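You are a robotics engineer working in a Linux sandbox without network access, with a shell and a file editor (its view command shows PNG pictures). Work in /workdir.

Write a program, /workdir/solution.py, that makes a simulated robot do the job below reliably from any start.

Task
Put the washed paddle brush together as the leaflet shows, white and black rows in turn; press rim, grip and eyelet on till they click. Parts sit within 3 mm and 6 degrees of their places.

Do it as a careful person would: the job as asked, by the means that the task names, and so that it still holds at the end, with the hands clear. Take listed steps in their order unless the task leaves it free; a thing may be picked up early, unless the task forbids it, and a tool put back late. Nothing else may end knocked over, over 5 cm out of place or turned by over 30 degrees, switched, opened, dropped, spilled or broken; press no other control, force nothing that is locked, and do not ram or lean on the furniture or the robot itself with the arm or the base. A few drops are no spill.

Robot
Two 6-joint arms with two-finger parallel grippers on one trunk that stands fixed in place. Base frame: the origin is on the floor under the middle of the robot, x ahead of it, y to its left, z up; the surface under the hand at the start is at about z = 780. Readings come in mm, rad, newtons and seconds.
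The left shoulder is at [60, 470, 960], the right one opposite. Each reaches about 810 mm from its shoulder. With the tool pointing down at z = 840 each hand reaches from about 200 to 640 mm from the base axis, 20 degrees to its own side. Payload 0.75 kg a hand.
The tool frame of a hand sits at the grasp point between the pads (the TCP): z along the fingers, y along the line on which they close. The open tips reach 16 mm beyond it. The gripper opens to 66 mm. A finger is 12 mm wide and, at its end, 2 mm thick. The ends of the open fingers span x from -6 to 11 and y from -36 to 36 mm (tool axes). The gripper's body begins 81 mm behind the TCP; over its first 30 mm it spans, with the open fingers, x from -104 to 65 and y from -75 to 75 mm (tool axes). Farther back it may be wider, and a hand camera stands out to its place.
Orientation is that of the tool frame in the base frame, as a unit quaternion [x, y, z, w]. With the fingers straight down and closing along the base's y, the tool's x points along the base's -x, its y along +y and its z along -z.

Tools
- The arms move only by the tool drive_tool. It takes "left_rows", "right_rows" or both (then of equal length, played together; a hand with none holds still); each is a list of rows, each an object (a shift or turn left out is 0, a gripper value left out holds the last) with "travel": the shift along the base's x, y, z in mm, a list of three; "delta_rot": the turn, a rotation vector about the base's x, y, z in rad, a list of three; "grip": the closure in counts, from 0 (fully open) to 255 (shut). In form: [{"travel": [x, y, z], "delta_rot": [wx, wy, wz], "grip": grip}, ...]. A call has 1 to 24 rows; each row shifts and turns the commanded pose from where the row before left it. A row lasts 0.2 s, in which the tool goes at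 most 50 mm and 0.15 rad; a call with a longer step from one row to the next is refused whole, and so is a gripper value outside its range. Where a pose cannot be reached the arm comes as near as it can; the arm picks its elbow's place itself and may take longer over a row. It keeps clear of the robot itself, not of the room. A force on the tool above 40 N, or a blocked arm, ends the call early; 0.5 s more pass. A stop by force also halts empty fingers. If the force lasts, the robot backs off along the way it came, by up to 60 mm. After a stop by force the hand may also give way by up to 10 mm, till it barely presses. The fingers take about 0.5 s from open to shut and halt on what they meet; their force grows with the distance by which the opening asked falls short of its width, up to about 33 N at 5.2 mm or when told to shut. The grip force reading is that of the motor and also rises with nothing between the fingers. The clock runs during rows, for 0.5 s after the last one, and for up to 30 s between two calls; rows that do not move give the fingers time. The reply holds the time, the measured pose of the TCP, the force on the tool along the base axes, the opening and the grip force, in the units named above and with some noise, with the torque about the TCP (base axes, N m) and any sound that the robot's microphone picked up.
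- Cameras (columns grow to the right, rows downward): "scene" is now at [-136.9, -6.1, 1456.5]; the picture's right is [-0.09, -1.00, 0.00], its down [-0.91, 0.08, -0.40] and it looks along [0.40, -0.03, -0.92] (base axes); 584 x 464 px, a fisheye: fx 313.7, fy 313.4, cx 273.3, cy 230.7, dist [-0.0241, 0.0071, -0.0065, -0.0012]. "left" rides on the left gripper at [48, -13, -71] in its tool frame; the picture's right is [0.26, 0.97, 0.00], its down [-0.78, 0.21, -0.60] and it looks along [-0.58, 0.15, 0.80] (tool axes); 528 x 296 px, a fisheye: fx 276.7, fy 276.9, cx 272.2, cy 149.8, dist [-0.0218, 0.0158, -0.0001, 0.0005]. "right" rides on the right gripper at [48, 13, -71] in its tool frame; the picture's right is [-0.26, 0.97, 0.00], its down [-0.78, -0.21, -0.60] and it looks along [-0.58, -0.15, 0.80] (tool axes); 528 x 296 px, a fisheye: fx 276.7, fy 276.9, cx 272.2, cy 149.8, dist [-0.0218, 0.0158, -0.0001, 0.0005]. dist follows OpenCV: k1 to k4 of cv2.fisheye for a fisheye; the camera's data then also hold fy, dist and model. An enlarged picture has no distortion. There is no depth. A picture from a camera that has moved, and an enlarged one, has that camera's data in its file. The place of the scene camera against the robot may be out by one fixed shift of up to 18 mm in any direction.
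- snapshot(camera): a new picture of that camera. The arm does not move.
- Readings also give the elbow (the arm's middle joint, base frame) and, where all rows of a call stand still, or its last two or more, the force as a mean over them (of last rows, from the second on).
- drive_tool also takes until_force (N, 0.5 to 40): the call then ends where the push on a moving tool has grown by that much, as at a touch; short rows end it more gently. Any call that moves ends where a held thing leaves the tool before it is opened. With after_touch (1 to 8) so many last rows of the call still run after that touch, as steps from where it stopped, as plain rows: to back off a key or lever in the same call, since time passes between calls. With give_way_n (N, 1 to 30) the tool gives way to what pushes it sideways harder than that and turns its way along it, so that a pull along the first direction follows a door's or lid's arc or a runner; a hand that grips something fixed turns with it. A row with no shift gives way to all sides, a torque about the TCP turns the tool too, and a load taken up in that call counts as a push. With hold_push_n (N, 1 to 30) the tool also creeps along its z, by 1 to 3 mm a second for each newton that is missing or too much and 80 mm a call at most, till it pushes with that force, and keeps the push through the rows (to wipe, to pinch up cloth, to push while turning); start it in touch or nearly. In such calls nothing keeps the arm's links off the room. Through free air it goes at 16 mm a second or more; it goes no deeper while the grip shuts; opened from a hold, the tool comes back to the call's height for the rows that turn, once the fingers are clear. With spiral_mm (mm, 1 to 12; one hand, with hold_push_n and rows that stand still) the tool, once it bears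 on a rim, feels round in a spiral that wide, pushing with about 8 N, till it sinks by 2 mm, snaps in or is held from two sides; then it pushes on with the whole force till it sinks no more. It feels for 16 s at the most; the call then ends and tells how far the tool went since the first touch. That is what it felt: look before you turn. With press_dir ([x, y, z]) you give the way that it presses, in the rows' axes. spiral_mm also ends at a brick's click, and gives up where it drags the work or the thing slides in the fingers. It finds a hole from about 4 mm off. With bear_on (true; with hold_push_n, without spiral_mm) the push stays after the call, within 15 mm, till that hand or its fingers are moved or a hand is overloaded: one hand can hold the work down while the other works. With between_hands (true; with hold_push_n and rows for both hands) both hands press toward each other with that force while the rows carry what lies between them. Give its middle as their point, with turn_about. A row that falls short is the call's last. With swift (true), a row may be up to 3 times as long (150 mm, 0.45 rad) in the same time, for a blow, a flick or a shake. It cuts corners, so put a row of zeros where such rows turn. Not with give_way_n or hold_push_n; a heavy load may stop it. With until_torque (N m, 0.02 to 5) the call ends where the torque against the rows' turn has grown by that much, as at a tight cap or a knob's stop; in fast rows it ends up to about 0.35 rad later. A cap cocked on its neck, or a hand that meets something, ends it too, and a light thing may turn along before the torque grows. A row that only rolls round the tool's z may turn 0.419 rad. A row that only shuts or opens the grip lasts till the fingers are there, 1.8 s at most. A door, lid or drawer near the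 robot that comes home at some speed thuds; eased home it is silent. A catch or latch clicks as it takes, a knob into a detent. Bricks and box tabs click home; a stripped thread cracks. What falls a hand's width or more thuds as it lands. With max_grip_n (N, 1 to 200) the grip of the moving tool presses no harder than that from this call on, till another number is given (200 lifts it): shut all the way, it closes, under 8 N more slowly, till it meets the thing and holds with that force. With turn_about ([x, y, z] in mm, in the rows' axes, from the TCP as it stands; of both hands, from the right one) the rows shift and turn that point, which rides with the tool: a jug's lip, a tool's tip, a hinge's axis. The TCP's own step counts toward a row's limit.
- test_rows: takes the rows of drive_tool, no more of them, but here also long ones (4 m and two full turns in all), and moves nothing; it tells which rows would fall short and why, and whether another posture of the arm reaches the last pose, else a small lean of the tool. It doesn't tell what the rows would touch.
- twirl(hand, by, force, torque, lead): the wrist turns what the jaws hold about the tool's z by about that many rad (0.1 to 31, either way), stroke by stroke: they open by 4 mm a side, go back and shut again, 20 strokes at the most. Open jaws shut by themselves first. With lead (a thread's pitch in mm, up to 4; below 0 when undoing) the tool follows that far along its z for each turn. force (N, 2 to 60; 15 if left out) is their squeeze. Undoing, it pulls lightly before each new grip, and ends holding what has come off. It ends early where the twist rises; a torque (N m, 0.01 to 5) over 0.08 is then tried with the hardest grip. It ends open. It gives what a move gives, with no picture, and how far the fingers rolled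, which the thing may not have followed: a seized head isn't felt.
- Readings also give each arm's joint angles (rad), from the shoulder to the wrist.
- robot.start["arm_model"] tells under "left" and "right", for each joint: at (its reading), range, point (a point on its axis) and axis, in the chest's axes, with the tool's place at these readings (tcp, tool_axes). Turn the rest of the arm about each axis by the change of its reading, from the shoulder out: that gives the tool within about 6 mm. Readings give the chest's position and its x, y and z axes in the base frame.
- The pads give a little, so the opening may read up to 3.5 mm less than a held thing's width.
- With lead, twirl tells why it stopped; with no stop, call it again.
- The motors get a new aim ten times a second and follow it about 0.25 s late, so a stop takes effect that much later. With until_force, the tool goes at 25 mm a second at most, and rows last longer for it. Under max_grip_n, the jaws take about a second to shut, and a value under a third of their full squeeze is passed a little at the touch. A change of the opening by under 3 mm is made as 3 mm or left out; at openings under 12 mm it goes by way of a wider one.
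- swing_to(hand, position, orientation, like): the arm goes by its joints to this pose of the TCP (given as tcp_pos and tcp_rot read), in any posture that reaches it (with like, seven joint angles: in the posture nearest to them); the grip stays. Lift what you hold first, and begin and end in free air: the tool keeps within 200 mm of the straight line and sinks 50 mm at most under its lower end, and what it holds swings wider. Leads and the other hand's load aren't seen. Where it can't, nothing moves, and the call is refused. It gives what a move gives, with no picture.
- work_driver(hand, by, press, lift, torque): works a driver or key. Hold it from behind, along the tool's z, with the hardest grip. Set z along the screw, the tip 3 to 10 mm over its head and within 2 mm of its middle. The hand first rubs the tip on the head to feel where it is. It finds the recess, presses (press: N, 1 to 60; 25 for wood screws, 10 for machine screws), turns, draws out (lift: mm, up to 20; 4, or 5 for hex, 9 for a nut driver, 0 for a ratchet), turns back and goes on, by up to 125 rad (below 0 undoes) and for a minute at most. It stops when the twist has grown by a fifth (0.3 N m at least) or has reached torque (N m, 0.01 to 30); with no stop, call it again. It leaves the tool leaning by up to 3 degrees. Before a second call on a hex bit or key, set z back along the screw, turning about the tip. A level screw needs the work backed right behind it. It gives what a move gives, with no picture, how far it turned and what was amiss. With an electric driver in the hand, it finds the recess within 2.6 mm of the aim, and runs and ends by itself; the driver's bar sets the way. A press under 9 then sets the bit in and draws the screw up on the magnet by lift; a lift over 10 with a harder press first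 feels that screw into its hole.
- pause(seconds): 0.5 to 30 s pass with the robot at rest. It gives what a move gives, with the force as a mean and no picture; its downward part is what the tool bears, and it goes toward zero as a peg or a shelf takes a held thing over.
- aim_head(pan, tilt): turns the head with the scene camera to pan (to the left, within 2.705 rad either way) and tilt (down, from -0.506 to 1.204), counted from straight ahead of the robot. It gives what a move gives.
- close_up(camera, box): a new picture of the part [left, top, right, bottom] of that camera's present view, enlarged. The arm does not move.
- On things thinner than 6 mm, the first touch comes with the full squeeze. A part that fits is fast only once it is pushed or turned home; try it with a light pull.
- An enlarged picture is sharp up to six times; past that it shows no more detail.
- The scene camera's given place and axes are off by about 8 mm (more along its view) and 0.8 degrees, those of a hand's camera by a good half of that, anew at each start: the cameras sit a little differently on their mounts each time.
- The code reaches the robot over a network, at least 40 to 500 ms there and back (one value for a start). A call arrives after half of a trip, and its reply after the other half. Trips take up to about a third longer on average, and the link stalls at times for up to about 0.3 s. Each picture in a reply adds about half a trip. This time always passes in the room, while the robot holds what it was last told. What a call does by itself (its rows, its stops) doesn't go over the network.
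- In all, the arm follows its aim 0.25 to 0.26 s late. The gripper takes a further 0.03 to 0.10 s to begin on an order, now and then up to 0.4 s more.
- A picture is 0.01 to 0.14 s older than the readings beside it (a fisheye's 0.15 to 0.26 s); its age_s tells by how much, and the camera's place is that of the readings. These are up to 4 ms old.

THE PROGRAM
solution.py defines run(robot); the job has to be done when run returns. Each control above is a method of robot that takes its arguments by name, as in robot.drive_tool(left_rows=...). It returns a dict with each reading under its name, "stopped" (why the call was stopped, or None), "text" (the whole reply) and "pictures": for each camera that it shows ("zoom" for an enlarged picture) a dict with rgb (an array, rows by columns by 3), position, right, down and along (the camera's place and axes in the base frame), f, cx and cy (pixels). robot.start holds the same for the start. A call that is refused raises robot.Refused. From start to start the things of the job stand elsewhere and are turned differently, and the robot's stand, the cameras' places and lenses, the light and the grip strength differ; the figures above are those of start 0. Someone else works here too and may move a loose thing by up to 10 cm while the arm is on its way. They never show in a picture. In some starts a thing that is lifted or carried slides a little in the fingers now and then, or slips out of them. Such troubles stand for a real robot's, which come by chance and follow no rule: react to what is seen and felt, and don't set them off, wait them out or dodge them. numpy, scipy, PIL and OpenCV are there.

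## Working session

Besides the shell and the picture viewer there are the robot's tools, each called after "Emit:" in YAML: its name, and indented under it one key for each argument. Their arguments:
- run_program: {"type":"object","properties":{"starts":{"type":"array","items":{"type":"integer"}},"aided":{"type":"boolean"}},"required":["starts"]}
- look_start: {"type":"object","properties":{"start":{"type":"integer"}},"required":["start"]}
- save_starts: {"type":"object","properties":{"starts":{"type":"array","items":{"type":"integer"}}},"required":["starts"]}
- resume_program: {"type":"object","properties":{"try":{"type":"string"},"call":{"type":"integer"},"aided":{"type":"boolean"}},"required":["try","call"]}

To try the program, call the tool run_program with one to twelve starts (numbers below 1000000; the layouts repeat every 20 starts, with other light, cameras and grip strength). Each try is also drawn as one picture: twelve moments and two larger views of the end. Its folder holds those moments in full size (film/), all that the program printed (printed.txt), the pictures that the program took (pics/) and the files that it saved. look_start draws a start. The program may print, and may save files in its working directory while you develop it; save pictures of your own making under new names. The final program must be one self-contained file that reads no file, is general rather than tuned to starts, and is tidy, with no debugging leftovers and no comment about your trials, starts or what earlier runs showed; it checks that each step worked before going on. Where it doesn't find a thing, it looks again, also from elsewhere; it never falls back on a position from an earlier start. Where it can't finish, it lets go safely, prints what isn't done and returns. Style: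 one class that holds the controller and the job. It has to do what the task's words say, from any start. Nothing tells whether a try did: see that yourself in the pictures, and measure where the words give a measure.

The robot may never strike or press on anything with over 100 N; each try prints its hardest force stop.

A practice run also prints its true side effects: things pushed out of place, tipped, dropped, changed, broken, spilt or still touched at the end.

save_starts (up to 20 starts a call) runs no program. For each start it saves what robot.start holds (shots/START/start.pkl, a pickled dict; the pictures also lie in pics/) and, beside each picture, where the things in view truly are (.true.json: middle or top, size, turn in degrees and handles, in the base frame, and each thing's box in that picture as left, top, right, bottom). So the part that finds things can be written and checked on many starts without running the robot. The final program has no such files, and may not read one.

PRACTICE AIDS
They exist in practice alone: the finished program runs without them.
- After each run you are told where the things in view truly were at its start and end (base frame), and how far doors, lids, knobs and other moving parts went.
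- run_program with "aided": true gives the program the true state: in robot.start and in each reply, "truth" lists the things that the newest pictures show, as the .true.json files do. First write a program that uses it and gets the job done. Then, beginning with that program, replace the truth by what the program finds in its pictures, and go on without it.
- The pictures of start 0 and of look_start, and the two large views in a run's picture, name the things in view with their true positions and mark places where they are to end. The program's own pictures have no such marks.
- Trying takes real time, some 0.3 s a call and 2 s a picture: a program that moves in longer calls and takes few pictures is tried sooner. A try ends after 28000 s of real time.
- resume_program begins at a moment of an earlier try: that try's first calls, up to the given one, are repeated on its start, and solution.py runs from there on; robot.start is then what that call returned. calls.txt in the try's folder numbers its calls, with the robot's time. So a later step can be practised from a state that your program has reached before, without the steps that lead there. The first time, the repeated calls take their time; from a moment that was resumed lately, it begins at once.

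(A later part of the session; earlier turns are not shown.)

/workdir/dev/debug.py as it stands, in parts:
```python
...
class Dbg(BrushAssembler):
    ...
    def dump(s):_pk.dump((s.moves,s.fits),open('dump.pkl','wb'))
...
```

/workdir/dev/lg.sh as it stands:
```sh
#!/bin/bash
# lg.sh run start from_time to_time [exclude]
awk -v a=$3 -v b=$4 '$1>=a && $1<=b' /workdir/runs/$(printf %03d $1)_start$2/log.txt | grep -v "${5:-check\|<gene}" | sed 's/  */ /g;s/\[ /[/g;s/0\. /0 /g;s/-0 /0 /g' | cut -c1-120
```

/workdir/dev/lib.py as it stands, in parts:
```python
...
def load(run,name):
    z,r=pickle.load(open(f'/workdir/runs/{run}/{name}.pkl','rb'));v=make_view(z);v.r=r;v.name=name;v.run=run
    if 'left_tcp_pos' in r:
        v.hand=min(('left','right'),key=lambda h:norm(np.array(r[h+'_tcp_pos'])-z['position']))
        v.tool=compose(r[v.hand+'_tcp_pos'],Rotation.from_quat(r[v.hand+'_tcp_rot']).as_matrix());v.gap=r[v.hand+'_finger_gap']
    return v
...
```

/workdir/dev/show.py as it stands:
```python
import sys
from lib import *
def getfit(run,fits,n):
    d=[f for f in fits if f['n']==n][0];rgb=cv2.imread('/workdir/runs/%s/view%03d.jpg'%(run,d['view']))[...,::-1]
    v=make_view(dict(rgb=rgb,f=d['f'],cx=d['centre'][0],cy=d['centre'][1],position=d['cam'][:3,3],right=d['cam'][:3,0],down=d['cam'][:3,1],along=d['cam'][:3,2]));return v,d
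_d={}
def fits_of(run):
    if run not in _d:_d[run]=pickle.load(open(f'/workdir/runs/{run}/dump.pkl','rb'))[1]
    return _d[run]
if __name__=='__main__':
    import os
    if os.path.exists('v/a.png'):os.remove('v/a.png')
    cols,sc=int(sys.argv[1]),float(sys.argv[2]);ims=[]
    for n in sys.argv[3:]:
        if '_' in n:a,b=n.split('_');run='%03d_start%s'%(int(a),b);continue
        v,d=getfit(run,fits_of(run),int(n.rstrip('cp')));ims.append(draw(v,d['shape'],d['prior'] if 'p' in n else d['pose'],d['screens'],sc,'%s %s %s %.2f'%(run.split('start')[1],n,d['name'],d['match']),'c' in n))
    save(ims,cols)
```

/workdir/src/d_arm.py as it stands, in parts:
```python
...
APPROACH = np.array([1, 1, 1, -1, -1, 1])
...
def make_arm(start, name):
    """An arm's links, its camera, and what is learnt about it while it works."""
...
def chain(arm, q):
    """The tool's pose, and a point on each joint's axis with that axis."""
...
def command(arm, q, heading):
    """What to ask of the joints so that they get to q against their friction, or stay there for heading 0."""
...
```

View /workdir/v/a.png

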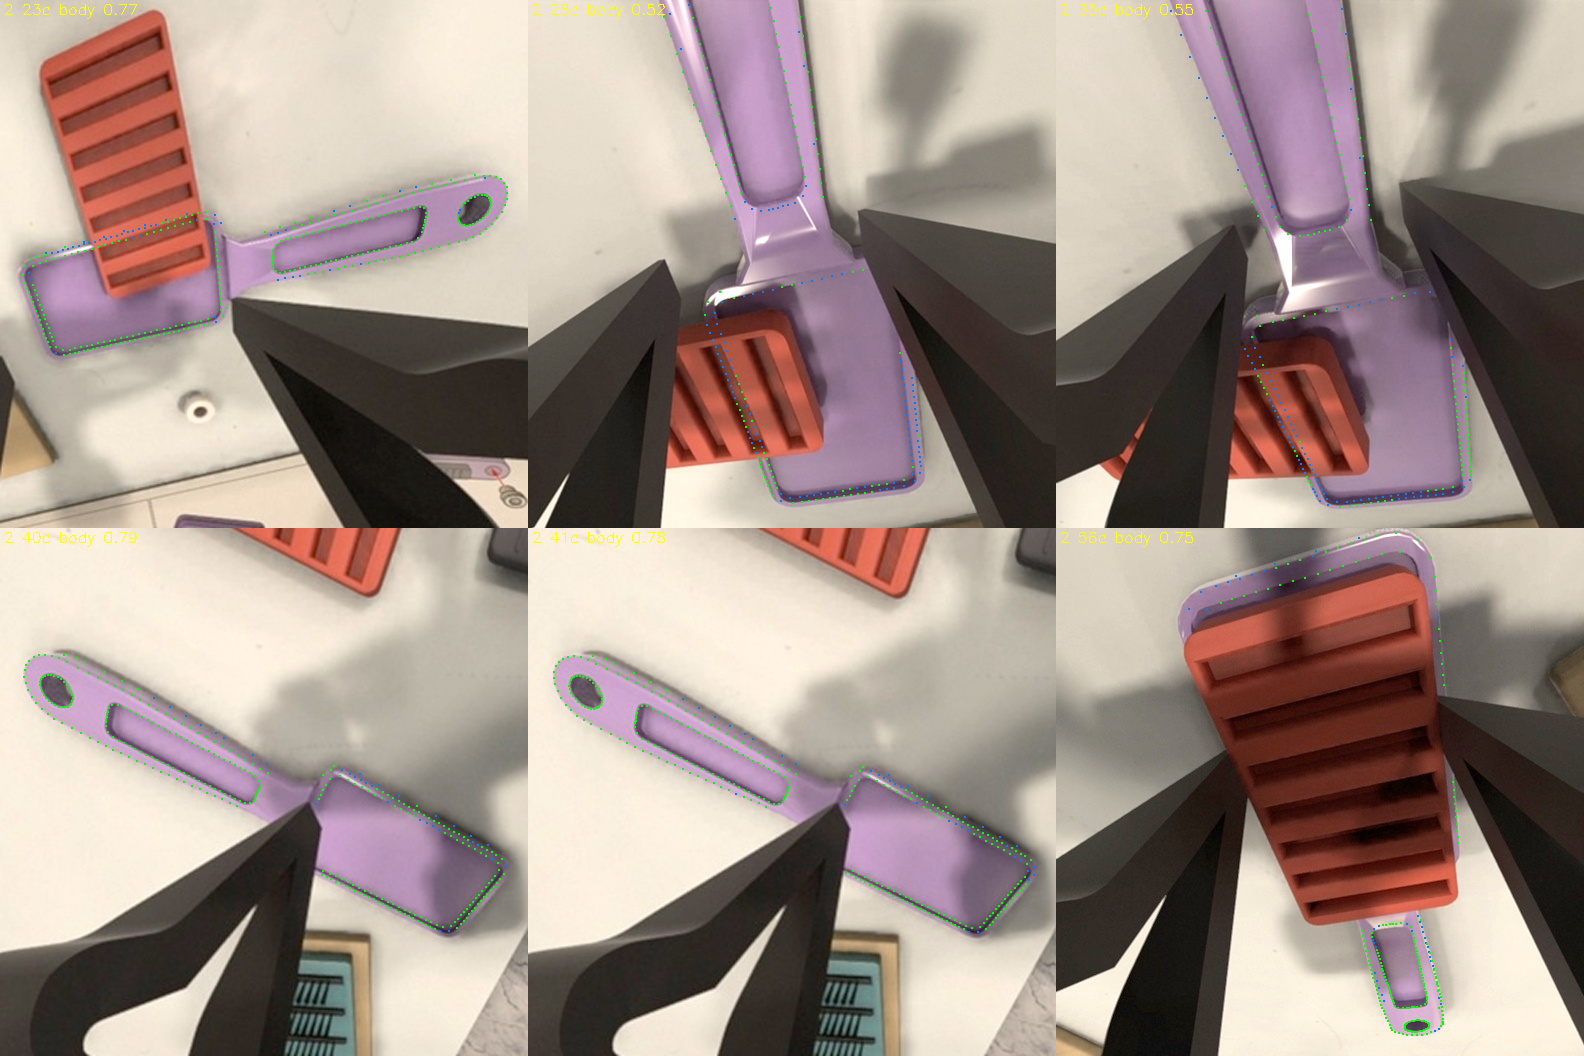

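```bash
cd /workdir && for s in 2 4 5 6; do echo == $s; dev/lg.sh 21 $s 100 3000 | grep "INSERT\|sunk ins\|seat \|TROUBLE\| put\|SPOT\|press\|!" | awk '/INSERT/{printf "\n%s %s%s %s %s %s %s:",$1,$3,($3=="row"?$4:""),$(NF-6),$(NF-4),$(NF-2),"";next} /sunk/{printf " s[%s,%s,%s]",substr($4,2),$5,$6;next} /seat/{$1="";$2="";printf " SEAT%s",$0;next} /press/{printf " p%s",$3;next} {$1="";printf " |%s",substr($0,1,50)}'; echo; done
```

```text
== 2
 | SPOT (332 -24 780 y165 t0) 4s s[.2,9.3,] | put [-0.2 2.1 0.2 0.5 0 0.1]
205 cushion 778 t2) 527 : s[-0.1,-1.6,5.2] s[-0.9,-1.6,5.4] s[0.5,-2.5,4.7] s[-0.2,-0.7,4.2] s[0.9,-0.6,3.7] | TROUBLE the cushion does not go in call 258
333 cushion 779 t2) 523 : s[-0.5,-2.4,6.] s[0.9,-0.6,1.9] s[1.,0.7,1.6] SEAT  cushion [0.3 0.5 1. -1.1 -0.5 0 ] 0.87
449 row1 780 t1) 535 : s[-0.8,-0.3,6.] s[-0.5,-1.2,8.2] s[-0.3,-2.4,8.2] s[1.7,-1.4,6.9] s[-0.4,1.5,7.4] | TROUBLE the row 1 does not go in call 450
553 row1 780 t0) 530 : s[-0.3,-0.7,5.3] s[1.1,1.1,0.9] SEAT  row 1 [0.4 0.2 1.2 -0.5 -0.1 -0.1] 0.80
634 row3 780 t0) 536 : s[0.5,0.3,0.7] SEAT  row 3 [0.3 0.3 0.9 -0.4 -0.1 -0.3] 0.84
679 row5 781 t0) 521 : s[-1.4,-0.7,0.8] SEAT  row 5 [-0.4 -0.3 1. 0.8 0.3 0.1] 0.88
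726 row7 780 t0) 524 : s[0.8,0.7,0.8] SEAT  row 7 [0.4 0.3 0.8 -1. -0.3 -0.1] 0.93
794 row2 780 t0) 545 : s[0.8,0.7,0.4] SEAT  row 2 [-0.7 -0.5 0.1 0.2 -0.8 -0.4] 0.64
845 row4 779 t1) 535 : s[-1.9,0.5,-0.1] SEAT  row 4 [-0.8 1.3 2. -0.4 -0.8 0.2] 0.83
888 row6 780 t0) 520 : s[-1.5,-1.2,-0.1] SEAT  row 6 [-0.9 1. 2.1 -0.3 -1. 0 ] 0.90
952 rim 780 t1) 526 : s[0.6,0.9,7.] s[0.9,1.2,6.7] s[1.2,-0.5,7.1] s[-0.8,1.5,7.1] s[-0.5,-1.2,2.8] SEAT  rim [-1.4 -1.6 0.5 0.8 0 0.6] 0.82 | TROUBLE the rim is not in its place call 929
1141 rim 781 t0) 526 : s[0.3,-0.6,6.4] s[-0.3,-0.4,7.] s[-0.5,0.8,5.6] s[-1.1,-0.1,7.1] s[1.6,-0.8,6.3] | TROUBLE the rim does not go in call 1092
1284 rim 780 t0) 518 : s[1.1,1.6,2.6] SEAT  rim [1.4 2.2 0.6 -0.6 -0.4 0.4] 0.83 | TROUBLE the rim is not in its place call 1123
1345 rim 780 t0) 535 : s[0,0.6,7.5] s[-1.6,-1.2,2.1] SEAT  rim [0.3 -1.2 -0.7 0.5 -0.1 0 ] 0.88 s[.7,8.2,] p14 ppress p21 SEAT  rim [-0.5 -1.5 -0.2 0.1 1.1 -0.1] 0.84
1438 grip 780 t0) 540 : s[-0.2,-0.6,2.] SEAT  grip [-0.7 -0.1 -0.5 0.3 0.6 0.2] 0.77 s[.3,5.0,] ppress p14 SEAT  grip [-1.8 0 0 -0.1 -1. 0.1] 0.84
1536 eyelet 780 t0) 552 : s[0.3,2.5,2.] SEAT  eyelet [0.4 0.3 -0.7 -0.3 -0.1 0 ] 0.69 s[.4,5.6,] p14 p21 p27 p32 ppress p36 SEAT  eyelet [-0.3 0.2 -0.1 -0.6 0.1 0 ] 0.57
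== 4
 | SPOT (380 -24 780 y150 t0) 3s s[.1,6.4,] | put [0.7 1.6 -0.1 0.2 -0.3 -0.1]
197 cushion 776 t2) 553 : s[0,-1.9,5.] s[0.7,-1.4,4.1] s[-0.7,-2.1,5.4] s[0.2,-2.6,5.5] s[-1.4,-2.6,5.3] | TROUBLE the cushion does not go in call 270
336 cushion 777 t2) 560 : | TROUBLE the body is not where it was call 286
352 cushion 777 t2) 562 : s[0.3,0.9,0.3] SEAT  cushion [0.3 0.2 0.3 -0.1 -0.2 -0.2] 0.80
473 row1 782 t1) 530 : s[-0.4,-2.1,7.6] s[-1.2,-1.8,7.1] s[-1.4,-1.5,6.9] s[2.,-0.6,6.6] s[-0.4,1.2,1.2] SEAT  row 1 [0 -0.3 0.4 0 -0.9 0.2] 0.74
591 row3 782 t0) 537 : s[0.6,1.,0.7] SEAT  row 3 [0.4 1. 1. 1.5 0.6 0 ] 0.82
642 row5 782 t0) 547 : s[-0.4,-1.5,0.5] SEAT  row 5 [-0.4 -0.4 1.1 0.4 -0.5 0 ] 0.91
685 row7 782 t0) 521 : s[-0.3,-1.5,0.6] SEAT  row 7 [-0.3 -0.4 1.3 0.2 -0.7 0.1] 0.90
736 row2 782 t1) 552 : s[0,1.4,0.2] SEAT  row 2 [0 -0.2 0.1 0 0.2 0.1] 0.61
779 row4 780 t1) 581 : s[-0.6,-1.7,5.9] s[-0.4,-0.2,6.2] s[-0.9,0.4,5.3] s[-0.7,-0.3,6.4] s[-1.1,-0.8,6.2] | TROUBLE the row 4 does not go in call 722
884 row4 781 t0) 575 : s[-0.2,-1.1,6.2] s[0.2,0.4,5.9] s[-0.2,-1.7,6.8] s[0.1,-1.3,5.9] s[-2.1,-0.8,6.1] | TROUBLE the row 4 does not go in call 807
972 row4 781 t0) 576 : s[-0.8,-1.2,6.3] s[-0.5,-1.5,6.3] s[-0.7,-0.8,6.] s[-0.1,-0.8,6.] s[0.4,-2.6,6.3] | TROUBLE the row 4 does not go in call 903
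1071 row4 781 t0) 575 : s[-0.1,-1.5,6.4] s[-0.8,-2.1,6.3] s[-0.8,-0.7,6.2] s[-1.1,-0.2,7.1] s[-1.1,-0.7,6.9] | TROUBLE the row 4 does not go in call 996
1167 row4 781 t0) 574 : s[0,-1.4,6.3] s[-0.5,-1.,6.9] s[-0.6,-1.,6.8] s[-0.6,-0.8,6.7] s[0.7,-1.5,7.4] | TROUBLE the row 4 does not go in call 1080
1254 row4 781 t0) 572 : s[-0.7,-1.1,6.7] s[-0.6,-0.5,7.3] s[-0.9,-0.7,6.5] s[-1.9,-0.3,6.3] s[-1.8,-0.4,7.] | TROUBLE the row 4 does not go in call 1155
1333 row4 781 t0) 572 : | TROUBLE the body is not where it was call 1169
1352 row4 774 t3) 551 : | TROUBLE the body is not where it was call 1185
== 5
 | SPOT (300 40 780 y90 t0) 1s s[.6,7.4,] | put [-1.4 0.8 -0.2 0.4 0.6 -0.1]
224 cushion 779 t4) 549 : s[-0.8,0.9,3.5] s[-0.2,0.6,3.2] s[0.2,0.5,2.8] s[0.4,1.3,3.5] s[0.2,0.8,2.2] | TROUBLE the cushion does not go in call 206
339 cushion 780 t3) 552 : s[-0.9,0.4,3.] s[0.3,0.6,1.7] SEAT  cushion [-0.1 -1.3 1.4 0.4 0 -0.2] 0.83 | TROUBLE the rack has moved call 253
424 row1 781 t2) 526 : s[-1.1,1.4,0.3] SEAT  row 1 [-1.1 -0.2 1.5 -0.7 -0.2 -0.1] 0.94
475 row3 781 t3) 503 : s[-1.,1.2,1.2] SEAT  row 3 [-1. -0.3 1.8 -1. -0.3 0.1] 0.95
527 row5 780 t2) 520 : s[-0.6,0.9,0.9] SEAT  row 5 [-0.4 0.7 0.3 -0.1 0.6 -0.1] 0.81
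581 row7 781 t0) 491 : s[-0.7,2.6,0.2] SEAT  row 7 [-0.3 0.7 0.7 -0.6 0.3 -0.3] 0.81
639 row2 780 t0) 527 : s[-0.1,1.4,1.1] SEAT  row 2 [0.3 0.5 1.5 -0.1 0.4 0.2] 0.84
689 row4 780 t0) 471 : s[1.3,-1.8,0.2] SEAT  row 4 [0.9 -0.4 -0.4 0.1 0.1 -0.1] 0.50
745 row6 780 t0) 450 : s[0.8,-1.1,0.4] SEAT  row 6 [0.2 -0.8 0.2 0.3 0.3 0 ] 0.81
818 rim 781 t1) 544 : s[-0.1,0.2,4.8] s[0.5,-1.2,5.9] s[-0.6,0.6,5.9] s[-0.1,0.4,5.] s[-1.,-3.2,3.9] SEAT  rim [2.7 -2.6 1.7 1.4 3.6 -1. ] 0.86 | TROUBLE the rim is not in its place call 671
1058 rim 781 t0) 492 : s[-0.5,-0.4,6.3] s[-0.5,0.1,5.5] s[0.2,-0.2,5.5] s[-1.2,-0.7,5.9] s[-0.9,-1.7,6.7] | TROUBLE the rim does not go in call 802
1196 rim 780 t0) 496 : s[0.9,0.9,1.] SEAT  rim [-1. 1.4 0.2 -0.1 0.6 -0.2] 0.84 s[.2,6.0,] p14 ppress p21 SEAT  rim [-0.6 -3.7 -1. -0.6 0.1 0 ] 0.88
1317 grip 781 t1) 485 : s[-1.7,0.2,4.5] s[-1.2,0.2,3.8] s[-1.1,-0.8,2.6] SEAT  grip [-0.4 0.2 -0.2 0.1 -0.1 0.5] 0.90 s[.5,9.1,] p14 ppress p21 SEAT  grip [-0.7 0.2 0.4 -0.3 -0.1 0.3] 0.91
1507 eyelet 781 t0) 384 : s[-1.2,2.9,2.] SEAT  eyelet [0.3 -0.8 2.5 0.2 0.6 0 ] 0.86 | TROUBLE the eyelet is not in its place call 1047
1568 eyelet 780 t1) 379 : s[2.4,-1.5,1.5] SEAT  eyelet [0 -0.1 0.6 -0.2 0 0 ] 0.89 s[.2,9.6,] p14 p21 p27 p32 ppress p36 SEAT  eyelet [-0.8 0.1 0.9 0 -0.4 0 ] 0.84 s[.5,7.3,] p14 p21 p27 p32 p36 SEAT  eyelet [-0.8 0.3 1.5 -0.1 -0.5 0 ] 0.88 s[.3,9.7,] p14 p21 p27 p32 ppress p36 | TROUBLE the eyelet is not in its place call 1143
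1722 eyelet 781 t0) 410 : | TROUBLE the body was not found call 1174 s[1.0,18.1,] | put [-3.3 1.1 9. 0.3 0.3 -0.1]
1832 eyelet 780 t1) 413 : s[1.7,-1.2,2.6] SEAT  eyelet [-0.4 0.5 0.9 -0.2 0.1 0 ] 0.81 s[.1,9.0,] p14 ppress p21 SEAT  eyelet [0 0.2 0 -0.1 0.2 0 ] 0.86
== 6
 | SPOT (380 -24 780 y-75 t0) 3s s[.3,6.5,] | put [-1.4 -0.6 -0.1 -0.1 0.3 -0.4]
227 cushion 781 t1) 530 : s[-0.1,-0.1,-0.2] SEAT  cushion [-0.2 0.1 -0.1 -0.2 0 -0.3] 0.85
277 row1 781 t0) 513 : s[0.5,-1.6,0.6] SEAT  row 1 [0.2 -0.2 0.8 0.4 0.1 -0.1] 0.94
325 row3 781 t0) 502 : s[-0.4,0.8,0.5] SEAT  row 3 [-0.3 0.5 0.7 0.5 0 0 ] 0.82
382 row5 781 t0) 526 : s[-0.7,1.7,0.5] SEAT  row 5 [-0.3 0.5 0.7 0.8 0.1 0 ] 0.84
432 row7 781 t0) 548 : s[-0.5,1.6,0.6] SEAT  row 7 [-0.2 0.7 1. 0.6 0 0.1] 0.85
490 row2 780 t0) 519 : s[-0.7,2.2,0.6] SEAT  row 2 [1.2 0.8 0 -0.3 -0.6 -0.3] 0.50
553 row4 781 t0) 538 : s[-0.1,0,5.5] s[-0.1,0.4,5.4] s[0.6,1.,5.5] s[-0.2,1.6,5.6] s[-1.,0.5,5.3] | TROUBLE the row 4 does not go in call 425
660 row4 781 t0) 556 : s[-0.8,2.8,8.5] s[0.7,0.3,5.4] s[-1.7,0,5.4] s[-0.7,-0.3,7.8] s[0.6,0.3,7.1] | TROUBLE the row 4 does not go in call 512
774 row4 780 t0) 582 : s[-0.4,1.6,6.1] s[-0.9,1.,6.2] s[0.1,0.7,4.9] s[-0.1,0.4,2.4] SEAT  row 4 [0.4 -1.3 -0.1 0.3 0 0 ] 0.93
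906 row6 781 t0) 536 : s[0.6,-0.3,2.9] SEAT  row 6 [1. 0.5 -0.2 -0.1 0 0.1] 0.83
983 rim 777 t0) 549 : | TROUBLE the body is not where it was call 713
1051 rim 777 t0) 532 : s[0.6,-1.9,8.5] s[0,-2.7,8.7] | TROUBLE the body is not where it was call 820
1188 rim 777 t0) 526 : s[0.1,-0.7,5.7] | TROUBLE the body is not where it was call 870
1258 rim 780 t2) 535 : s[0.9,-2.2,9.] s[-0.1,-0.8,7.8] s[-1.,-0.1,7.1] s[-1.6,-0.7,7.3] s[-2.2,2.,2.4] SEAT  rim [-1.2 -0.7 0.5 -0.4 0.6 0.9] 0.85 s[.9,12.7,] ppress p14 SEAT  rim [-0.2 -0.9 -0.3 -0.1 0.9 1.1] 0.86
1519 grip 778 t0) 513 : s[-0.1,-1.,5.3] s[-0.7,0.2,2.9] SEAT  grip [0.3 -0.1 -0.2 0 -0.3 -0.1] 0.89 s[.7,6.4,] p14 ppress p21 SEAT  grip [-0.7 0.5 -0.8 0.4 -0.1 0.1] 0.92
1682 eyelet 781 t0) 379 : s[0.9,-1.5,2.] SEAT  eyelet [-0.1 0.1 1.2 -0.4 0.8 0 ] 0.92 s[.1,5.8,] ppress p14 SEAT  eyelet [0.1 0.1 -0.7 0.1 -0.1 0 ] 0.80
```

```bash
cd /workdir && dev/lg.sh 21 4 770 800 xxx; dev/lg.sh 21 2 445 470 xxx;  dev/lg.sh 21 2 950 975 xxx; dev/lg.sh 21 2 1570 1610 'check\|fit'; dev/lg.sh 21 5 1590 1640 'check\|fit'
```

```text
773 settle 0 [0.2 -0.1 0.2 0.1 0 0.2]
773 fit 154 refit rack 0.78 0.68 [0.1 0 -0.2 0 0 -0.1]
779 fit 155 <gene row 4 0.93 0.37 [-0.3 0.3 0.1 -0.4 0 -0.2]
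779 fit 156 <gene row 4 0.98 0.36 [-0.3 0.1 0.3 -7.2 0 -0.2]
779 held 32.8 [-0.2 -0.2 0.3 -7.1 0 0 ]
779 INSERT row 4 (406 -13 780 y146 t1) stretch 581 call 629
790 fit 157 check row 4 0.77 0.36 [0.1 0 0 0 0 -0.1]
790 fit 158 <gene row 4 0.76 0.36 [0 0 0 0.1 0.1 -0.1]
790 fit 159 <gene row 4 0.82 0.38 [2.5 0 0.1 3.3 -0.8 -0.4]
790 fit 160 refit body 0.67 0.33 [0.7 1.2 1.2 -0.1 -0.9 0 ]
793 fit 161 check row 4 0.75 0.48 [2.7 -0.1 0.1 -0.1 0.1 0.1]
793 fit 162 refit body 0.71 0.28 [0.1 -0.3 0 -0.1 0 0 ]
449 fit 100 <gene row 1 0.60 0.65 [-0.3 -0.6 0.6 0.7 -0.1 0.2]
449 fit 101 <gene row 1 0.61 0.65 [0.1 -0.7 1.8 1. -0.8 0.2]
449 held 32.8 [-0.4 0.6 1.9 1.2 -0.8 0.2]
449 INSERT row 1 (325 -26 780 y168 t1) stretch 535 call 359
460 fit 102 check row 1 0.60 0.65 [0 0 0.1 -0.3 0.1 -0.1]
460 fit 103 refit body 0.73 0.43 [-0.2 0.1 0.4 0.5 -0.3 0 ]
463 fit 104 check row 1 0.62 0.65 [0 0 0 0 0 0.]
463 fit 105 refit body 0.76 0.41 [0.3 0.1 -0.5 0 -0.1 -0.1]
952 fit 193 <gene rim 0.85 0.79 [0 -0.3 0 0.1 -0.2 0.1]
952 fit 194 <gene rim 0.85 0.79 [0 -0.3 0 0.1 -0.2 0.1]
952 held 57.2 [-0.1 -0.2 0.6 0.1 -0.1 0 ]
952 INSERT rim (326 -16 780 y167 t1) stretch 526 call 775
957 fit 195 check rim 0.88 0.77 [-0.1 -0.1 0.1 0 0.2 -0.2]
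957 fit 196 refit body 0.64 0.41 [-1.9 -1.9 -0.2 0.3 0.5 -0.4]
961 fit 197 searc body 0.85 0.64 [-1.9 -0.8 0.4 1.1 0.4 -0.1]
961 fit 198 searc body 0.66 0.66 [0.4 0.7 -7.6 0.8 3.8 0.5]
961 fit 199 searc body 0.66 0.61 [-18.2 -1.6 -7.5 0.5 -1. -0.5]
968 fit 200 check rim 0.89 0.78 [0 0 0 0 0 0.]
968 fit 201 refit body 0.74 0.36 [0.2 0.2 -0.3 -0.8 0.1 0.1]
1580 settle 2 [-1.2 -1.6 -4.5 -0.4 0 0.2]
1582 sunk press_home 3.4 5.6
1584 press 14 [-0.5 0.2 -0.6] [1.8, 1.5, 18.0]
1586 press 21 [0.1 0 -0.3] [4.1, 3.5, 25.7]
1587 press 27 [0.3 -0.1 -0.5] [2.9, 2.2, 32.5]
1589 press 32 [-1.1 -0.9 -0.1] [4.9, 4.7, 34.9]
1591 ! press stopped in row 6 (right hand): the force on the tool passed its limit at 43 N (the readings are from after 
1591 press 36 [0.3 -0.4 1.3] [-3.0, -4.1, -0.2]
1596 seat eyelet [-0.3 0.2 -0.1 -0.6 0.1 0 ] 0.57
1595 settle 2 [-1.1 -1.1 -4.1 -0.1 0.2 -0.2]
1595 settle 0 [-1.1 -1.1 -4.1 -0.1 0.1 -0.2]
1598 sunk insert [2.4 -1.5 1.5 -0.7 -1.1 0.1] 9.1
1605 seat eyelet [0 -0.1 0.6 -0.2 0 0 ] 0.89
1617 settle 1 [-1.1 -1.4 -3.2 -0.2 0.4 -0.1]
1619 sunk press_home 3.2 9.6
1621 press 14 [0 -1.2 -0.8] [0.9, 0.4, 16.5]
1623 press 21 [0 -0.3 0 ] [3.1, 3.7, 22.2]
1625 press 27 [0.1 0 -0.1] [4.6, 6.1, 29.7]
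1627 press 32 [-0.1 -0.2 -0.1] [3.5, 4.4, 33.9]
1630 ! press stopped in row 6 (right hand): the force on the tool passed its limit at 40 N (the readings are from after 
1630 press 36 [-0.5 0.4 0.2] [0.3, -0.9, 5.4]
1636 seat eyelet [-0.8 0.1 0.9 0 -0.4 0 ] 0.84
```

```bash
cd /workdir && python3 dev/show.py 3 1 21_4 156c 161c 162c 21_2 104c 196c 201c; sed -n '/^1591 /,$p' runs/021_start2/log.txt | cut -c1-330 | head -8
```

```text
1591    ! press stopped in row 6 (right hand): the force on the tool passed its limit at 43 N (the readings are from after the stop); the commanded pose is now the measured one ['heard: snap']
1591  press 36 [ 0.3 -0.4  1.3] [-3.0, -4.1, -0.2]
1596    fit 319 refit body 0.68 0.18 [ 0.9  0.1  0.1 -0.  -0.  -0.4]
1596    fit 320 seat_ eyelet 0.57 0.55 [-0.   1.3 -1.1 -0.1 -0.3 -0.2]
1596  seat eyelet [-0.3  0.2 -0.1 -0.6  0.1 -0. ] 0.57
```

View /workdir/v/a.png

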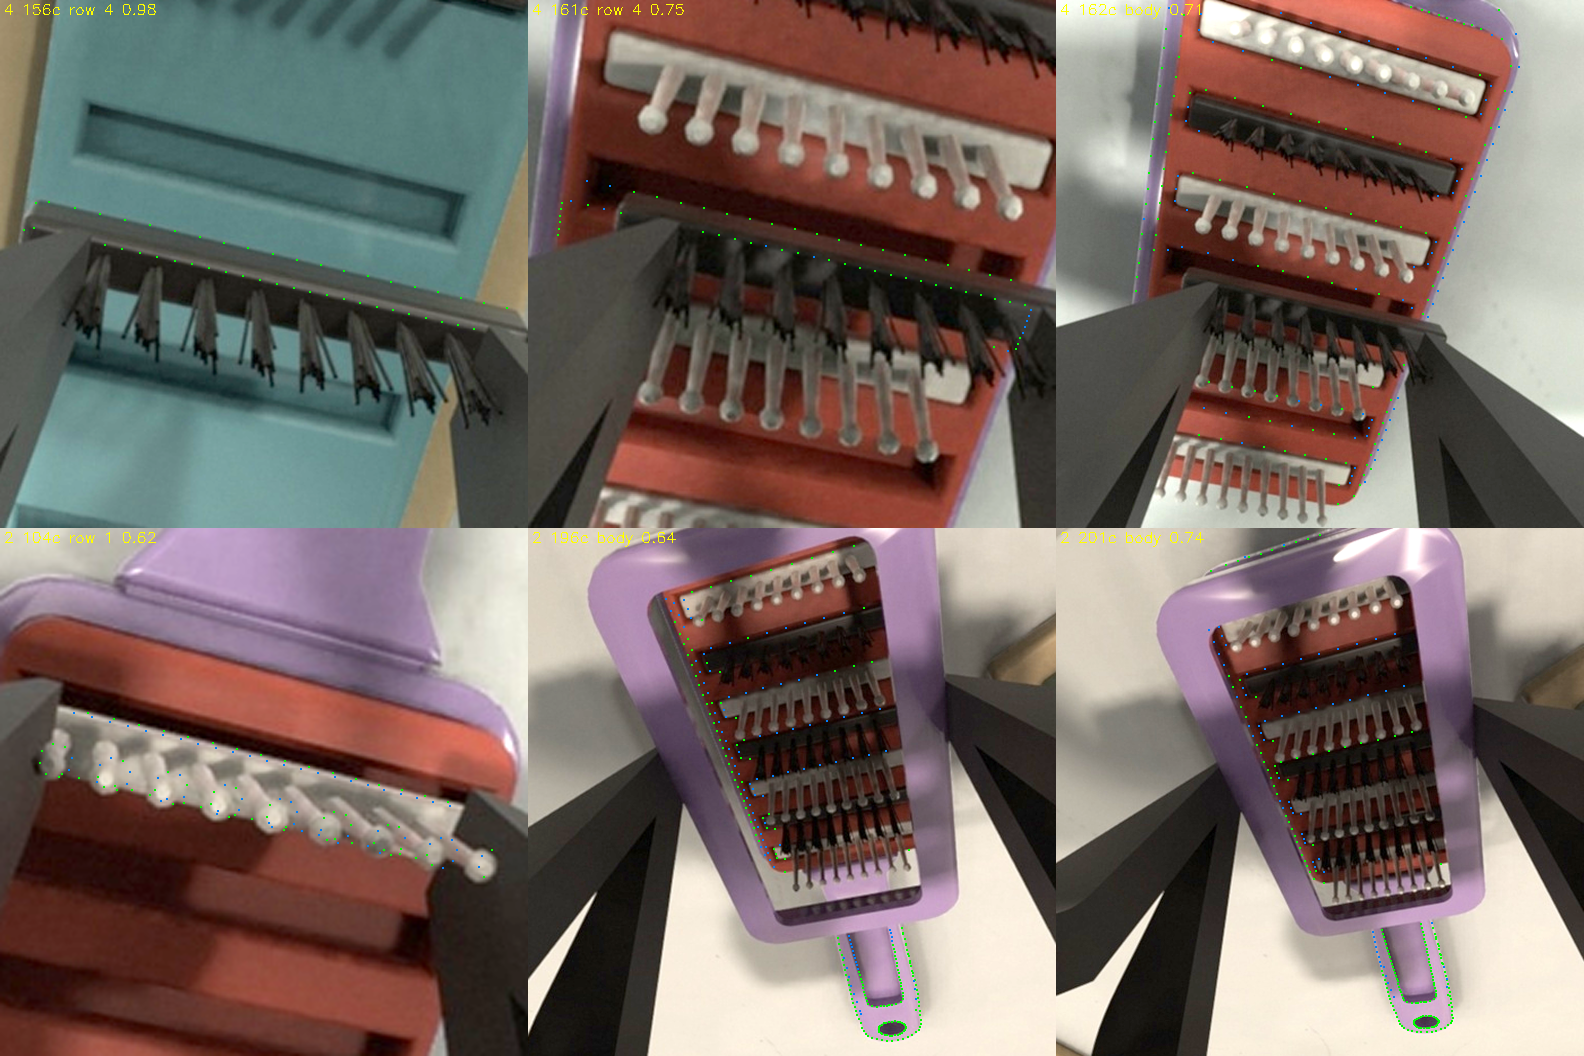

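```bash
cd /workdir && dev/lg.sh 21 6 855 875 'xxx' | grep -v settle; dev/lg.sh 21 6 900 935 'check\|settle'; dev/lg.sh 21 5 1505 1545 'check\|settle'
```

```text
873 sunk insert [-0.1 0.4 2.4 -0.1 0.4 0 ] 7.1
906 fit 154 <gene row 6 0.99 0.31 [0 0.2 0 0.5 0 0 ]
906 fit 155 <gene row 6 0.88 0.50 [0 0.9 -1.8 5.6 -0.1 0 ]
906 held 33.0 [-0.2 0.1 -0.5 -0.2 0.3 0 ]
906 INSERT row 6 (377 -18 781 y-76 t0) stretch 536 call 615
911 fit 157 refit body 0.71 0.42 [-0.3 -0.9 0 -0.1 0.1 -0.2]
914 fit 159 refit body 0.67 0.38 [-0.1 0 0 -0.2 -0.1 0.1]
932 sunk insert [0.6 -0.3 2.9 -0.1 -0.6 0 ] 3.1
1507 fit 280 <gene eyelet 0.70 0.64 [0 -0.1 0 0.2 -0.4 0 ]
1507 fit 281 <gene eyelet 0.70 0.64 [0.1 0 0 0.5 -0.7 0 ]
1507 held 16.1 [0.1 0.2 -0.6 0.8 -0.8 -0.4]
1507 INSERT eyelet (304 31 781 y88 t0) stretch 384 call 1025
1513 fit 283 refit body 0.74 0.08 [0 0.1 -0.1 0 -0.2 0 ]
1517 fit 285 refit body 0.74 0.08 [0 0.2 0 0 0.1 0.1]
1525 fit 287 refit body 0.72 0.07 [0 0.1 0.1 0 0.1 0 ]
1531 sunk insert [-1.2 2.9 2. 0.9 0.7 0.3] 5.8
1537 fit 288 refit body 0.53 0.11 [-2.8 -0.9 -0.4 0.2 -0.5 -1.1]
1537 fit 289 seat_ eyelet 0.86 0.75 [0.1 -0.4 0 -0.8 -0.6 -1.4]
1537 seat eyelet [0.3 -0.8 2.5 0.2 0.6 0 ] 0.86
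1537 TROUBLE the eyelet is not in its place call 1047
```

```bash
cd /workdir && dev/lg.sh 21 6 876 880 'xxx'; dev/lg.sh 21 6 936 940 'xxx'; python3 dev/show.py 3 1 21_6 149c 159c 163c 21_5 287 288 289c
```

```text
879 fit 150 refit body 0.72 0.28 [0 0.4 0.3 -0.1 0 0.1]
879 fit 151 seat_ row 4 0.93 0.13 [0.2 -1.7 -2.2 0.4 -0.5 0.1]
879 seat row 4 [0.4 -1.3 -0.1 0.3 0 0 ] 0.93
879 PICK left row 6 (387 217 791 y6 t0) grasp 6 lean 20 stretch 367 call 598
938 fit 160 refit body 0.73 0.57 [-0.9 0.5 -0.2 0.1 -0.2 0 ]
938 fit 161 seat_ row 6 0.83 0.30 [0.8 1.7 -3.2 -0.2 0.5 0.1]
938 seat row 6 [1. 0.5 -0.2 -0.1 0 0.1] 0.83
```

View /workdir/v/a.png

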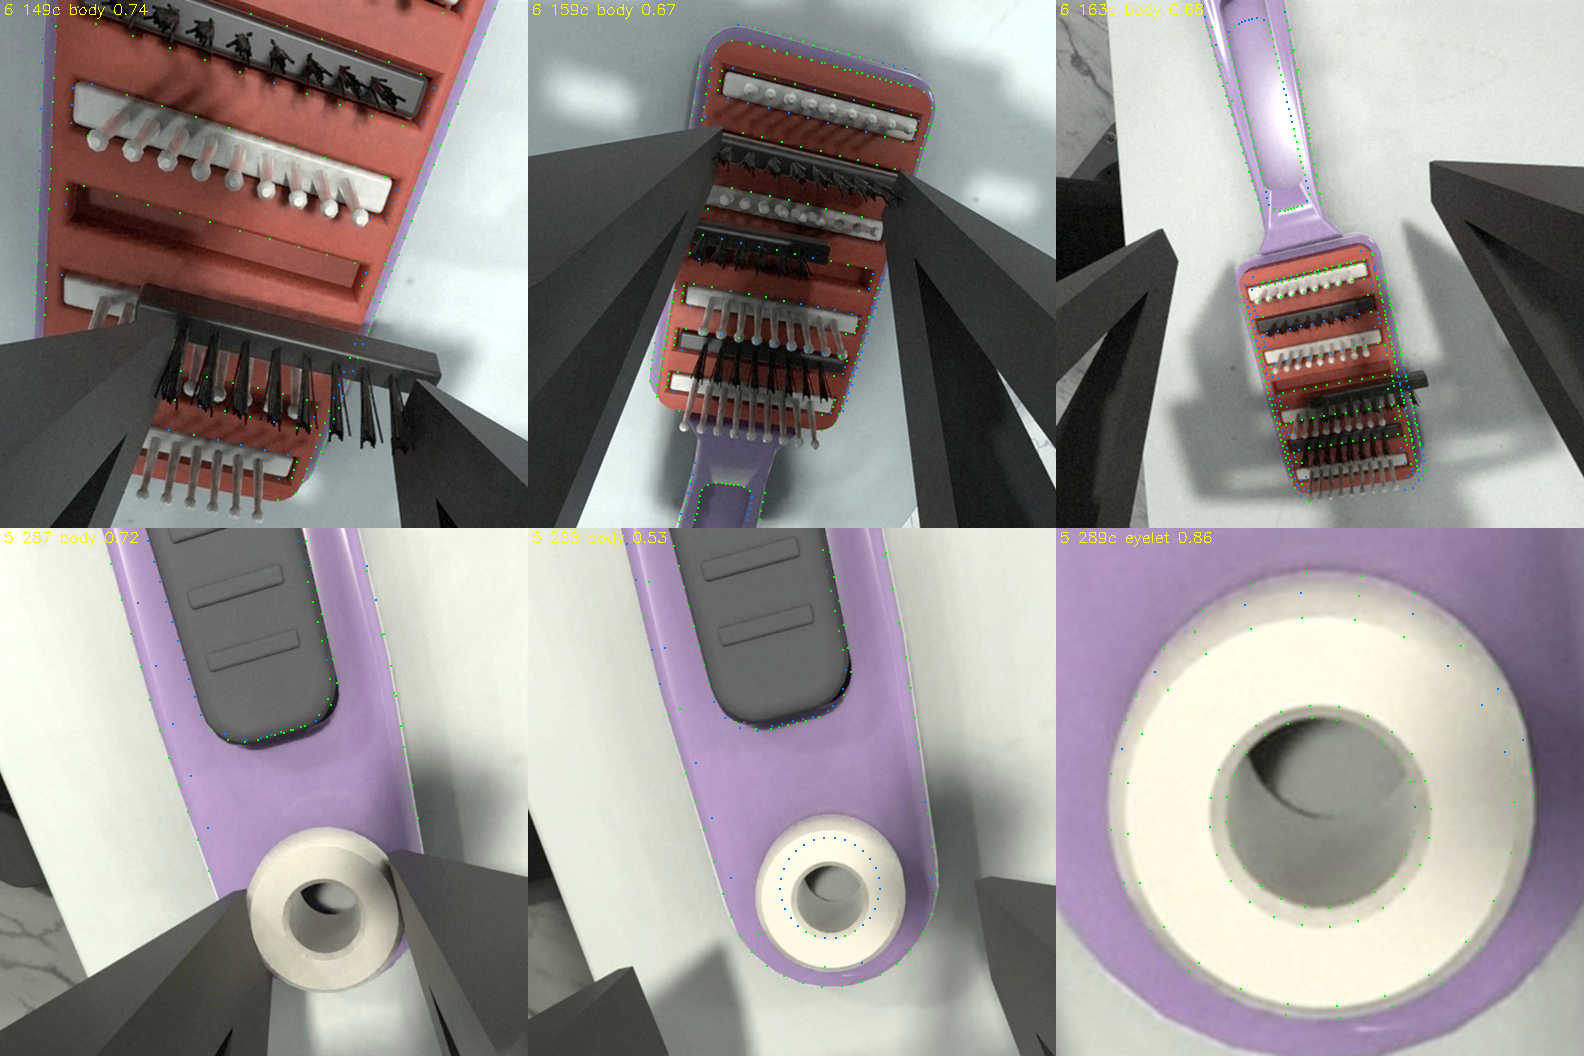

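```bash
cd /workdir && cat > dev/an10.py <<'EOF'
from show import *
for run in sys.argv[1:]:
  M=pickle.load(open(f'/workdir/runs/{run}/dump.pkl','rb'))[0]
  for side in('left','right'):
    m=[x for x in M if x[0]==side];q0,g,u,q1,l=[np.array([x[k] for x in m]) for k in range(1,6)]
    if len(m)<10:continue
    e=(q1-g)*1e3;s=(q1-q0)*1e3
    print(run,side,len(m),'used',u.mean(0).round(1),'mean',np.array([e[u[:,j],j].mean() for j in range(6)]).round(1),'sd',np.array([e[u[:,j],j].std() for j in range(6)]).round(1),'idle rms',np.array([np.sqrt((s[~u[:,j],j]**2).mean()) for j in range(6)]).round(1),'lead',(l.mean(0)*1e3).round())
EOF
python3 dev/an10.py 021_start2 021_start4 021_start5 021_start6 2>/dev/null
```

```text
021_start2 left 52 used [0.  0.2 0.  0.7 0.8 0.5] mean [ nan  2.   nan  0.1 -0.1 -0. ] sd [nan 1.7 nan 4.4 3.6 3.7] idle rms [0.2 0.7 1.3 1.9 2.9 1.8] lead [ 0. -1.  0.  0.  1.  0.]
021_start2 right 143 used [0.  0.3 0.  0.7 0.7 0.5] mean [ nan  1.2 -2.2 -0.7 -0.5  0.5] sd [nan 2.2 0.4 2.5 4.1 2.7] idle rms [0.3 0.6 1.1 1.6 2.8 2.1] lead [ 0. -2.  0.  2.  2. -1.]
021_start4 left 118 used [0.  0.5 0.1 0.7 0.7 0.5] mean [ 1.9  0.8  4.4 -0.4 -1.9  0.1] sd [0.1 2.3 3.1 3.7 4.7 4.5] idle rms [0.6 0.5 3.7 1.6 4.5 1.8] lead [-0. -1. -1.  1.  4.  0.]
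021_start4 right 52 used [0.  0.2 0.1 0.7 0.7 0.5] mean [ 2.3  1.6 -2.7 -0.7 -0.5  0.2] sd [0.  2.7 0.6 2.9 3.6 3.3] idle rms [1.1 0.5 1.6 2.1 2.2 1.9] lead [-0. -1.  1.  1.  1. -1.]
021_start5 left 46 used [0.  0.2 0.  0.7 0.7 0.3] mean [ nan  0.5  1.3 -0.3 -1.4 -0.5] sd [nan 3.  4.  2.6 3.7 3.2] idle rms [0.5 0.7 0.7 1.2 2.2 1.4] lead [ 0. -1. -0. -0.  3.  1.]
021_start5 right 85 used [0.  0.3 0.  0.7 0.7 0.5] mean [ nan  1.  -1.2 -0.2 -1.   0.4] sd [nan 1.8 0.2 2.6 4.3 3.3] idle rms [0.2 0.8 1.9 1.4 2.5 2. ] lead [ 0. -2.  0.  1.  2. -1.]
021_start6 left 71 used [0.  0.3 0.2 0.7 0.6 0.6] mean [ 1.3  1.1  2.1 -1.  -0.8  0.2] sd [1.2 1.9 5.  3.9 3.7 4.8] idle rms [0.3 1.1 1.9 1.8 3.2 1.9] lead [-0. -1. -1.  2.  2. -0.]
021_start6 right 101 used [0.1 0.3 0.  0.8 0.7 0.6] mean [-1.  -3.9 -2.8  0.  -0.4 -0.1] sd [2.7 6.7 3.6 3.7 3.4 3.6] idle rms [1.2 2.3 2.5 1.5 2.8 2.5] lead [-0.  2.  0. -0.  2. -1.]
```

```bash
cd /workdir && cat > dev/an11.py <<'EOF'
from show import *
R=[]
for run in sys.argv[1:]:
  M=pickle.load(open(f'/workdir/runs/{run}/dump.pkl','rb'))[0];st=pickle.load(open('/workdir/shots/%d/start.pkl'%(int(run.split('start')[1])%20),'rb'))
  A={s:make_arm(st,s) for s in('left','right')}
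  for k,(side,q0,g,u,q1,l) in enumerate(M):
    a=A[side];lead=l-.25*u*(g-q1);cmd=np.where(u,command(a,g,APPROACH)+lead,command(a,q0,0))
    T,o,ax=chain(a,g);tz=np.cross(ax,T[:3,2])[:,2];tx=np.cross(ax,T[:3,0])[:,2];ty=np.cross(ax,T[:3,1])[:,2]
    R.append(dict(key=run+side,q0=q0,g=g,u=u,q1=q1,cmd=cmd,tz=tz,tx=tx,ty=ty,k=k))
keys=sorted({r['key'] for r in R})
for j in(3,4,5):
    S=[r for r in R if r['u'][j]];y=np.array([r['q1'][j]-r['cmd'][j] for r in S])*1e3
    K=np.array([[r['key']==k for k in keys] for r in S],float)
    for name,X in(('const',K),('grav',np.c_[K,[[r['tz'][j],r['tx'][j],r['ty'][j]] for r in S]]),('grav+step',np.c_[K,[[r['tz'][j],r['tx'][j],r['ty'][j],np.clip((r['g']-r['q0'])[j]*1e3,-15,15)] for r in S]])):
        c=np.linalg.lstsq(X,y,rcond=None)[0];e=y-X@c;print(j,name,len(y),'sd %.2f mad %.2f'%(e.std(),1.48*np.median(abs(e))),c.round(1))
    near=[(e[i],e[i+1],abs(S[i+1]['q1'][j]-S[i]['q1'][j])*1e3) for i in range(len(S)-1) if S[i+1]['k']==S[i]['k']+1];near=np.array(near)
    for lo,hi in((0,2.5),(2.5,6),(6,15),(15,1e3)):
        m=(near[:,2]>=lo)&(near[:,2]<hi);print('   corr',lo,m.sum(),np.corrcoef(near[m,0],near[m,1])[0,1].round(2),end='')
    print()
    S=[r for r in R if not r['u'][j]];d=np.array([r['q1'][j]-r['q0'][j] for r in S])*1e3;print('   idle',np.percentile(d,[2,10,25,50,75,90,98]).round(1))
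S=[r for r in R if r['key']==keys[1]][20:50]
for r in S:print(r['u'][3:]*1,((r['q0']-S[0]['q0'])[3:]*1e3).round(),((r['g']-r['q0'])[3:]*1e3).round(),((r['q1']-r['q0'])[3:]*1e3).round(),((r['q1']-r['cmd'])[3:]*1e3).round())
EOF
python3 dev/an11.py 021_start2 021_start4 021_start5 021_start6
```

```text
3 const 476 sd 3.18 mad 3.06 [3.8 1.3 2.7 1.9 4.  2.9 1.  4. ]
3 grav 476 sd 3.09 mad 2.83 [ 3.2  2.5  3.4  3.5  3.4  2.9  1.7  3.1 -6.8  1.8  0. ]
3 grav+step 476 sd 3.08 mad 2.89 [ 3.3  2.4  3.3  3.5  3.4  3.   1.7  3.1 -6.4  1.7  0.  -0. ]
   corr 0 104 0.62   corr 2.5 110 0.16   corr 6 88 -0.17   corr 15 54 -0.42
   idle [-4. -2. -2.  0.  0.  1.  2.]
4 const 474 sd 3.69 mad 3.67 [4.6 3.5 0.6 4.4 1.8 3.1 3.2 3.8]
4 grav 474 sd 3.63 mad 3.34 [ 4.9  3.5  1.2  4.7  2.5  4.3  2.   2.4 -3.4  1.4  0.5]
4 grav+step 474 sd 3.63 mad 3.35 [ 4.9  3.5  1.2  4.7  2.5  4.3  2.   2.4 -3.3  1.4  0.5 -0. ]
   corr 0 86 0.71   corr 2.5 76 0.48   corr 6 133 -0.4   corr 15 54 -0.29
   idle [-7. -5. -3. -1.  0.  2.  5.]
5 const 349 sd 3.48 mad 3.01 [-3.5 -1.7 -3.5 -2.3 -4.6 -2.1 -3.3 -3. ]
5 grav 349 sd 3.46 mad 3.03 [-3.3 -1.4 -2.7 -2.4 -4.4 -2.7 -3.3 -3.8  0.  10.8  0.3]
5 grav+step 349 sd 3.45 mad 2.92 [-3.3 -1.5 -2.6 -2.5 -4.3 -2.7 -3.4 -3.8  0.  10.6  0.4 -0. ]
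   corr 0 37 0.79   corr 2.5 66 0.27   corr 6 65 -0.37   corr 15 26 -0.52
   idle [-4. -2.  0.  0.  2.  3.  5.]
[1 1 1] [0. 0. 0.] [ 2. -5. -5.] [ 0. -7. -7.] [-1.  3. -5.]
[1 0 1] [ 0. -7. -7.] [ 9.  0. -2.] [ 9. -2.  0.] [ 1. -1. -1.]
[1 1 0] [ 9. -9. -7.] [2. 4. 0.] [1. 6. 0.] [0. 6. 0.]
[1 0 1] [10. -3. -7.] [-3.  0.  2.] [-5. -2.  2.] [-1. -1. -3.]
[1 1 1] [ 7. -5. 11.] [-9. -2.  6.] [-5. -7.  8.] [ 4. -0. -1.]
[0 1 1] [  2. -12.  19.] [ 0.  4. -4.] [-2.  7. -1.] [-2.  7.  0.]
[1 0 0] [ 0. -5. 18.] [-2.  0.  0.] [-5.  0.  1.] [-2.  1.  1.]
[1 0 0] [-5. -5. 19.] [2. 0. 0.] [1. 0. 0.] [-1.  1.  0.]
[1 1 1] [-4. -5. 19.] [ 2. -2. -3.] [ 0. -4.  2.] [-2.  2.  3.]
[1 0 1] [-4. -9. 21.] [ 3.  0. -7.] [ 4. -1. -9.] [ 1.  0. -2.]
[0 1 1] [  0. -10.  12.] [0. 3. 3.] [-2.  0. -1.] [-2.  1. -5.]
[0 1 0] [  0. -12.  16.] [ 0. -6.  0.] [-2. -2.  3.] [-2. 10.  3.]
[1 1 1] [ -2. -14.  19.] [ 3. -5. -3.] [ 2. -3. -5.] [ 3.  9. -5.]
[0 1 0] [  0. -17.  14.] [ 0. -2.  0.] [ -2. -11.   2.] [-2. -1.  2.]
[0 1 0] [ -2. -28.  16.] [0. 9. 0.] [-2.  7.  7.] [-2.  4.  7.]
[1 1 0] [  7. -43.  47.] [ -3. -10.   0.] [ -7. -14.   2.] [-0.  0.  2.]
[1 1 1] [  0. -57.  49.] [ 5.  5. -4.] [ 5.  5. -2.] [ 2.  4. -2.]
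[1 0 0] [  5. -52.  47.] [3. 0. 0.] [ 2.  0. -1.] [ 1.  1. -1.]
[1 1 1] [  7. -52.  46.] [ 2. -2. -2.] [ 2.  2. -4.] [ 2.  8. -5.]
[0 1 0] [  9. -50.  42.] [ 0. -4.  0.] [-2. -9.  2.] [-2.  0.  2.]
[0 1 0] [  7. -59.  44.] [0. 2. 0.] [0. 2. 0.] [0. 3. 0.]
[0 1 0] [  7. -57.  44.] [0. 2. 0.] [-2.  3.  3.] [-2.  5.  3.]
[1 1 0] [ 14. -47.  49.] [-8. -6.  0.] [-9.  0.  0.] [ 1. 10.  0.]
[1 1 0] [  5. -47.  49.] [ 2. -5.  0.] [ -2. -10.   4.] [-2.  1.  4.]
[1 1 1] [  3. -57.  53.] [ 4.  5. -3.] [4. 7. 0.] [ 1.  6. -1.]
[1 1 1] [-70.   5.  47.] [-3. -7.  4.] [ -5. -14.   6.] [ 2. -1. -1.]
[1 1 1] [-75.  -9.  53.] [ 2.  7. -2.] [-2.  2. -2.] [-1. -1. -3.]
[1 1 0] [-77.  -7.  51.] [2. 4. 0.] [ 5. 11.  2.] [ 5. 10.  2.]
[1 1 0] [-72.   4.  53.] [-3. -6.  0.] [-5. -7.  1.] [1. 4. 1.]
[1 0 1] [-77.  -3.  54.] [ 2.  0. -5.] [ 2. -2. -7.] [ 3. -1. -5.]
```

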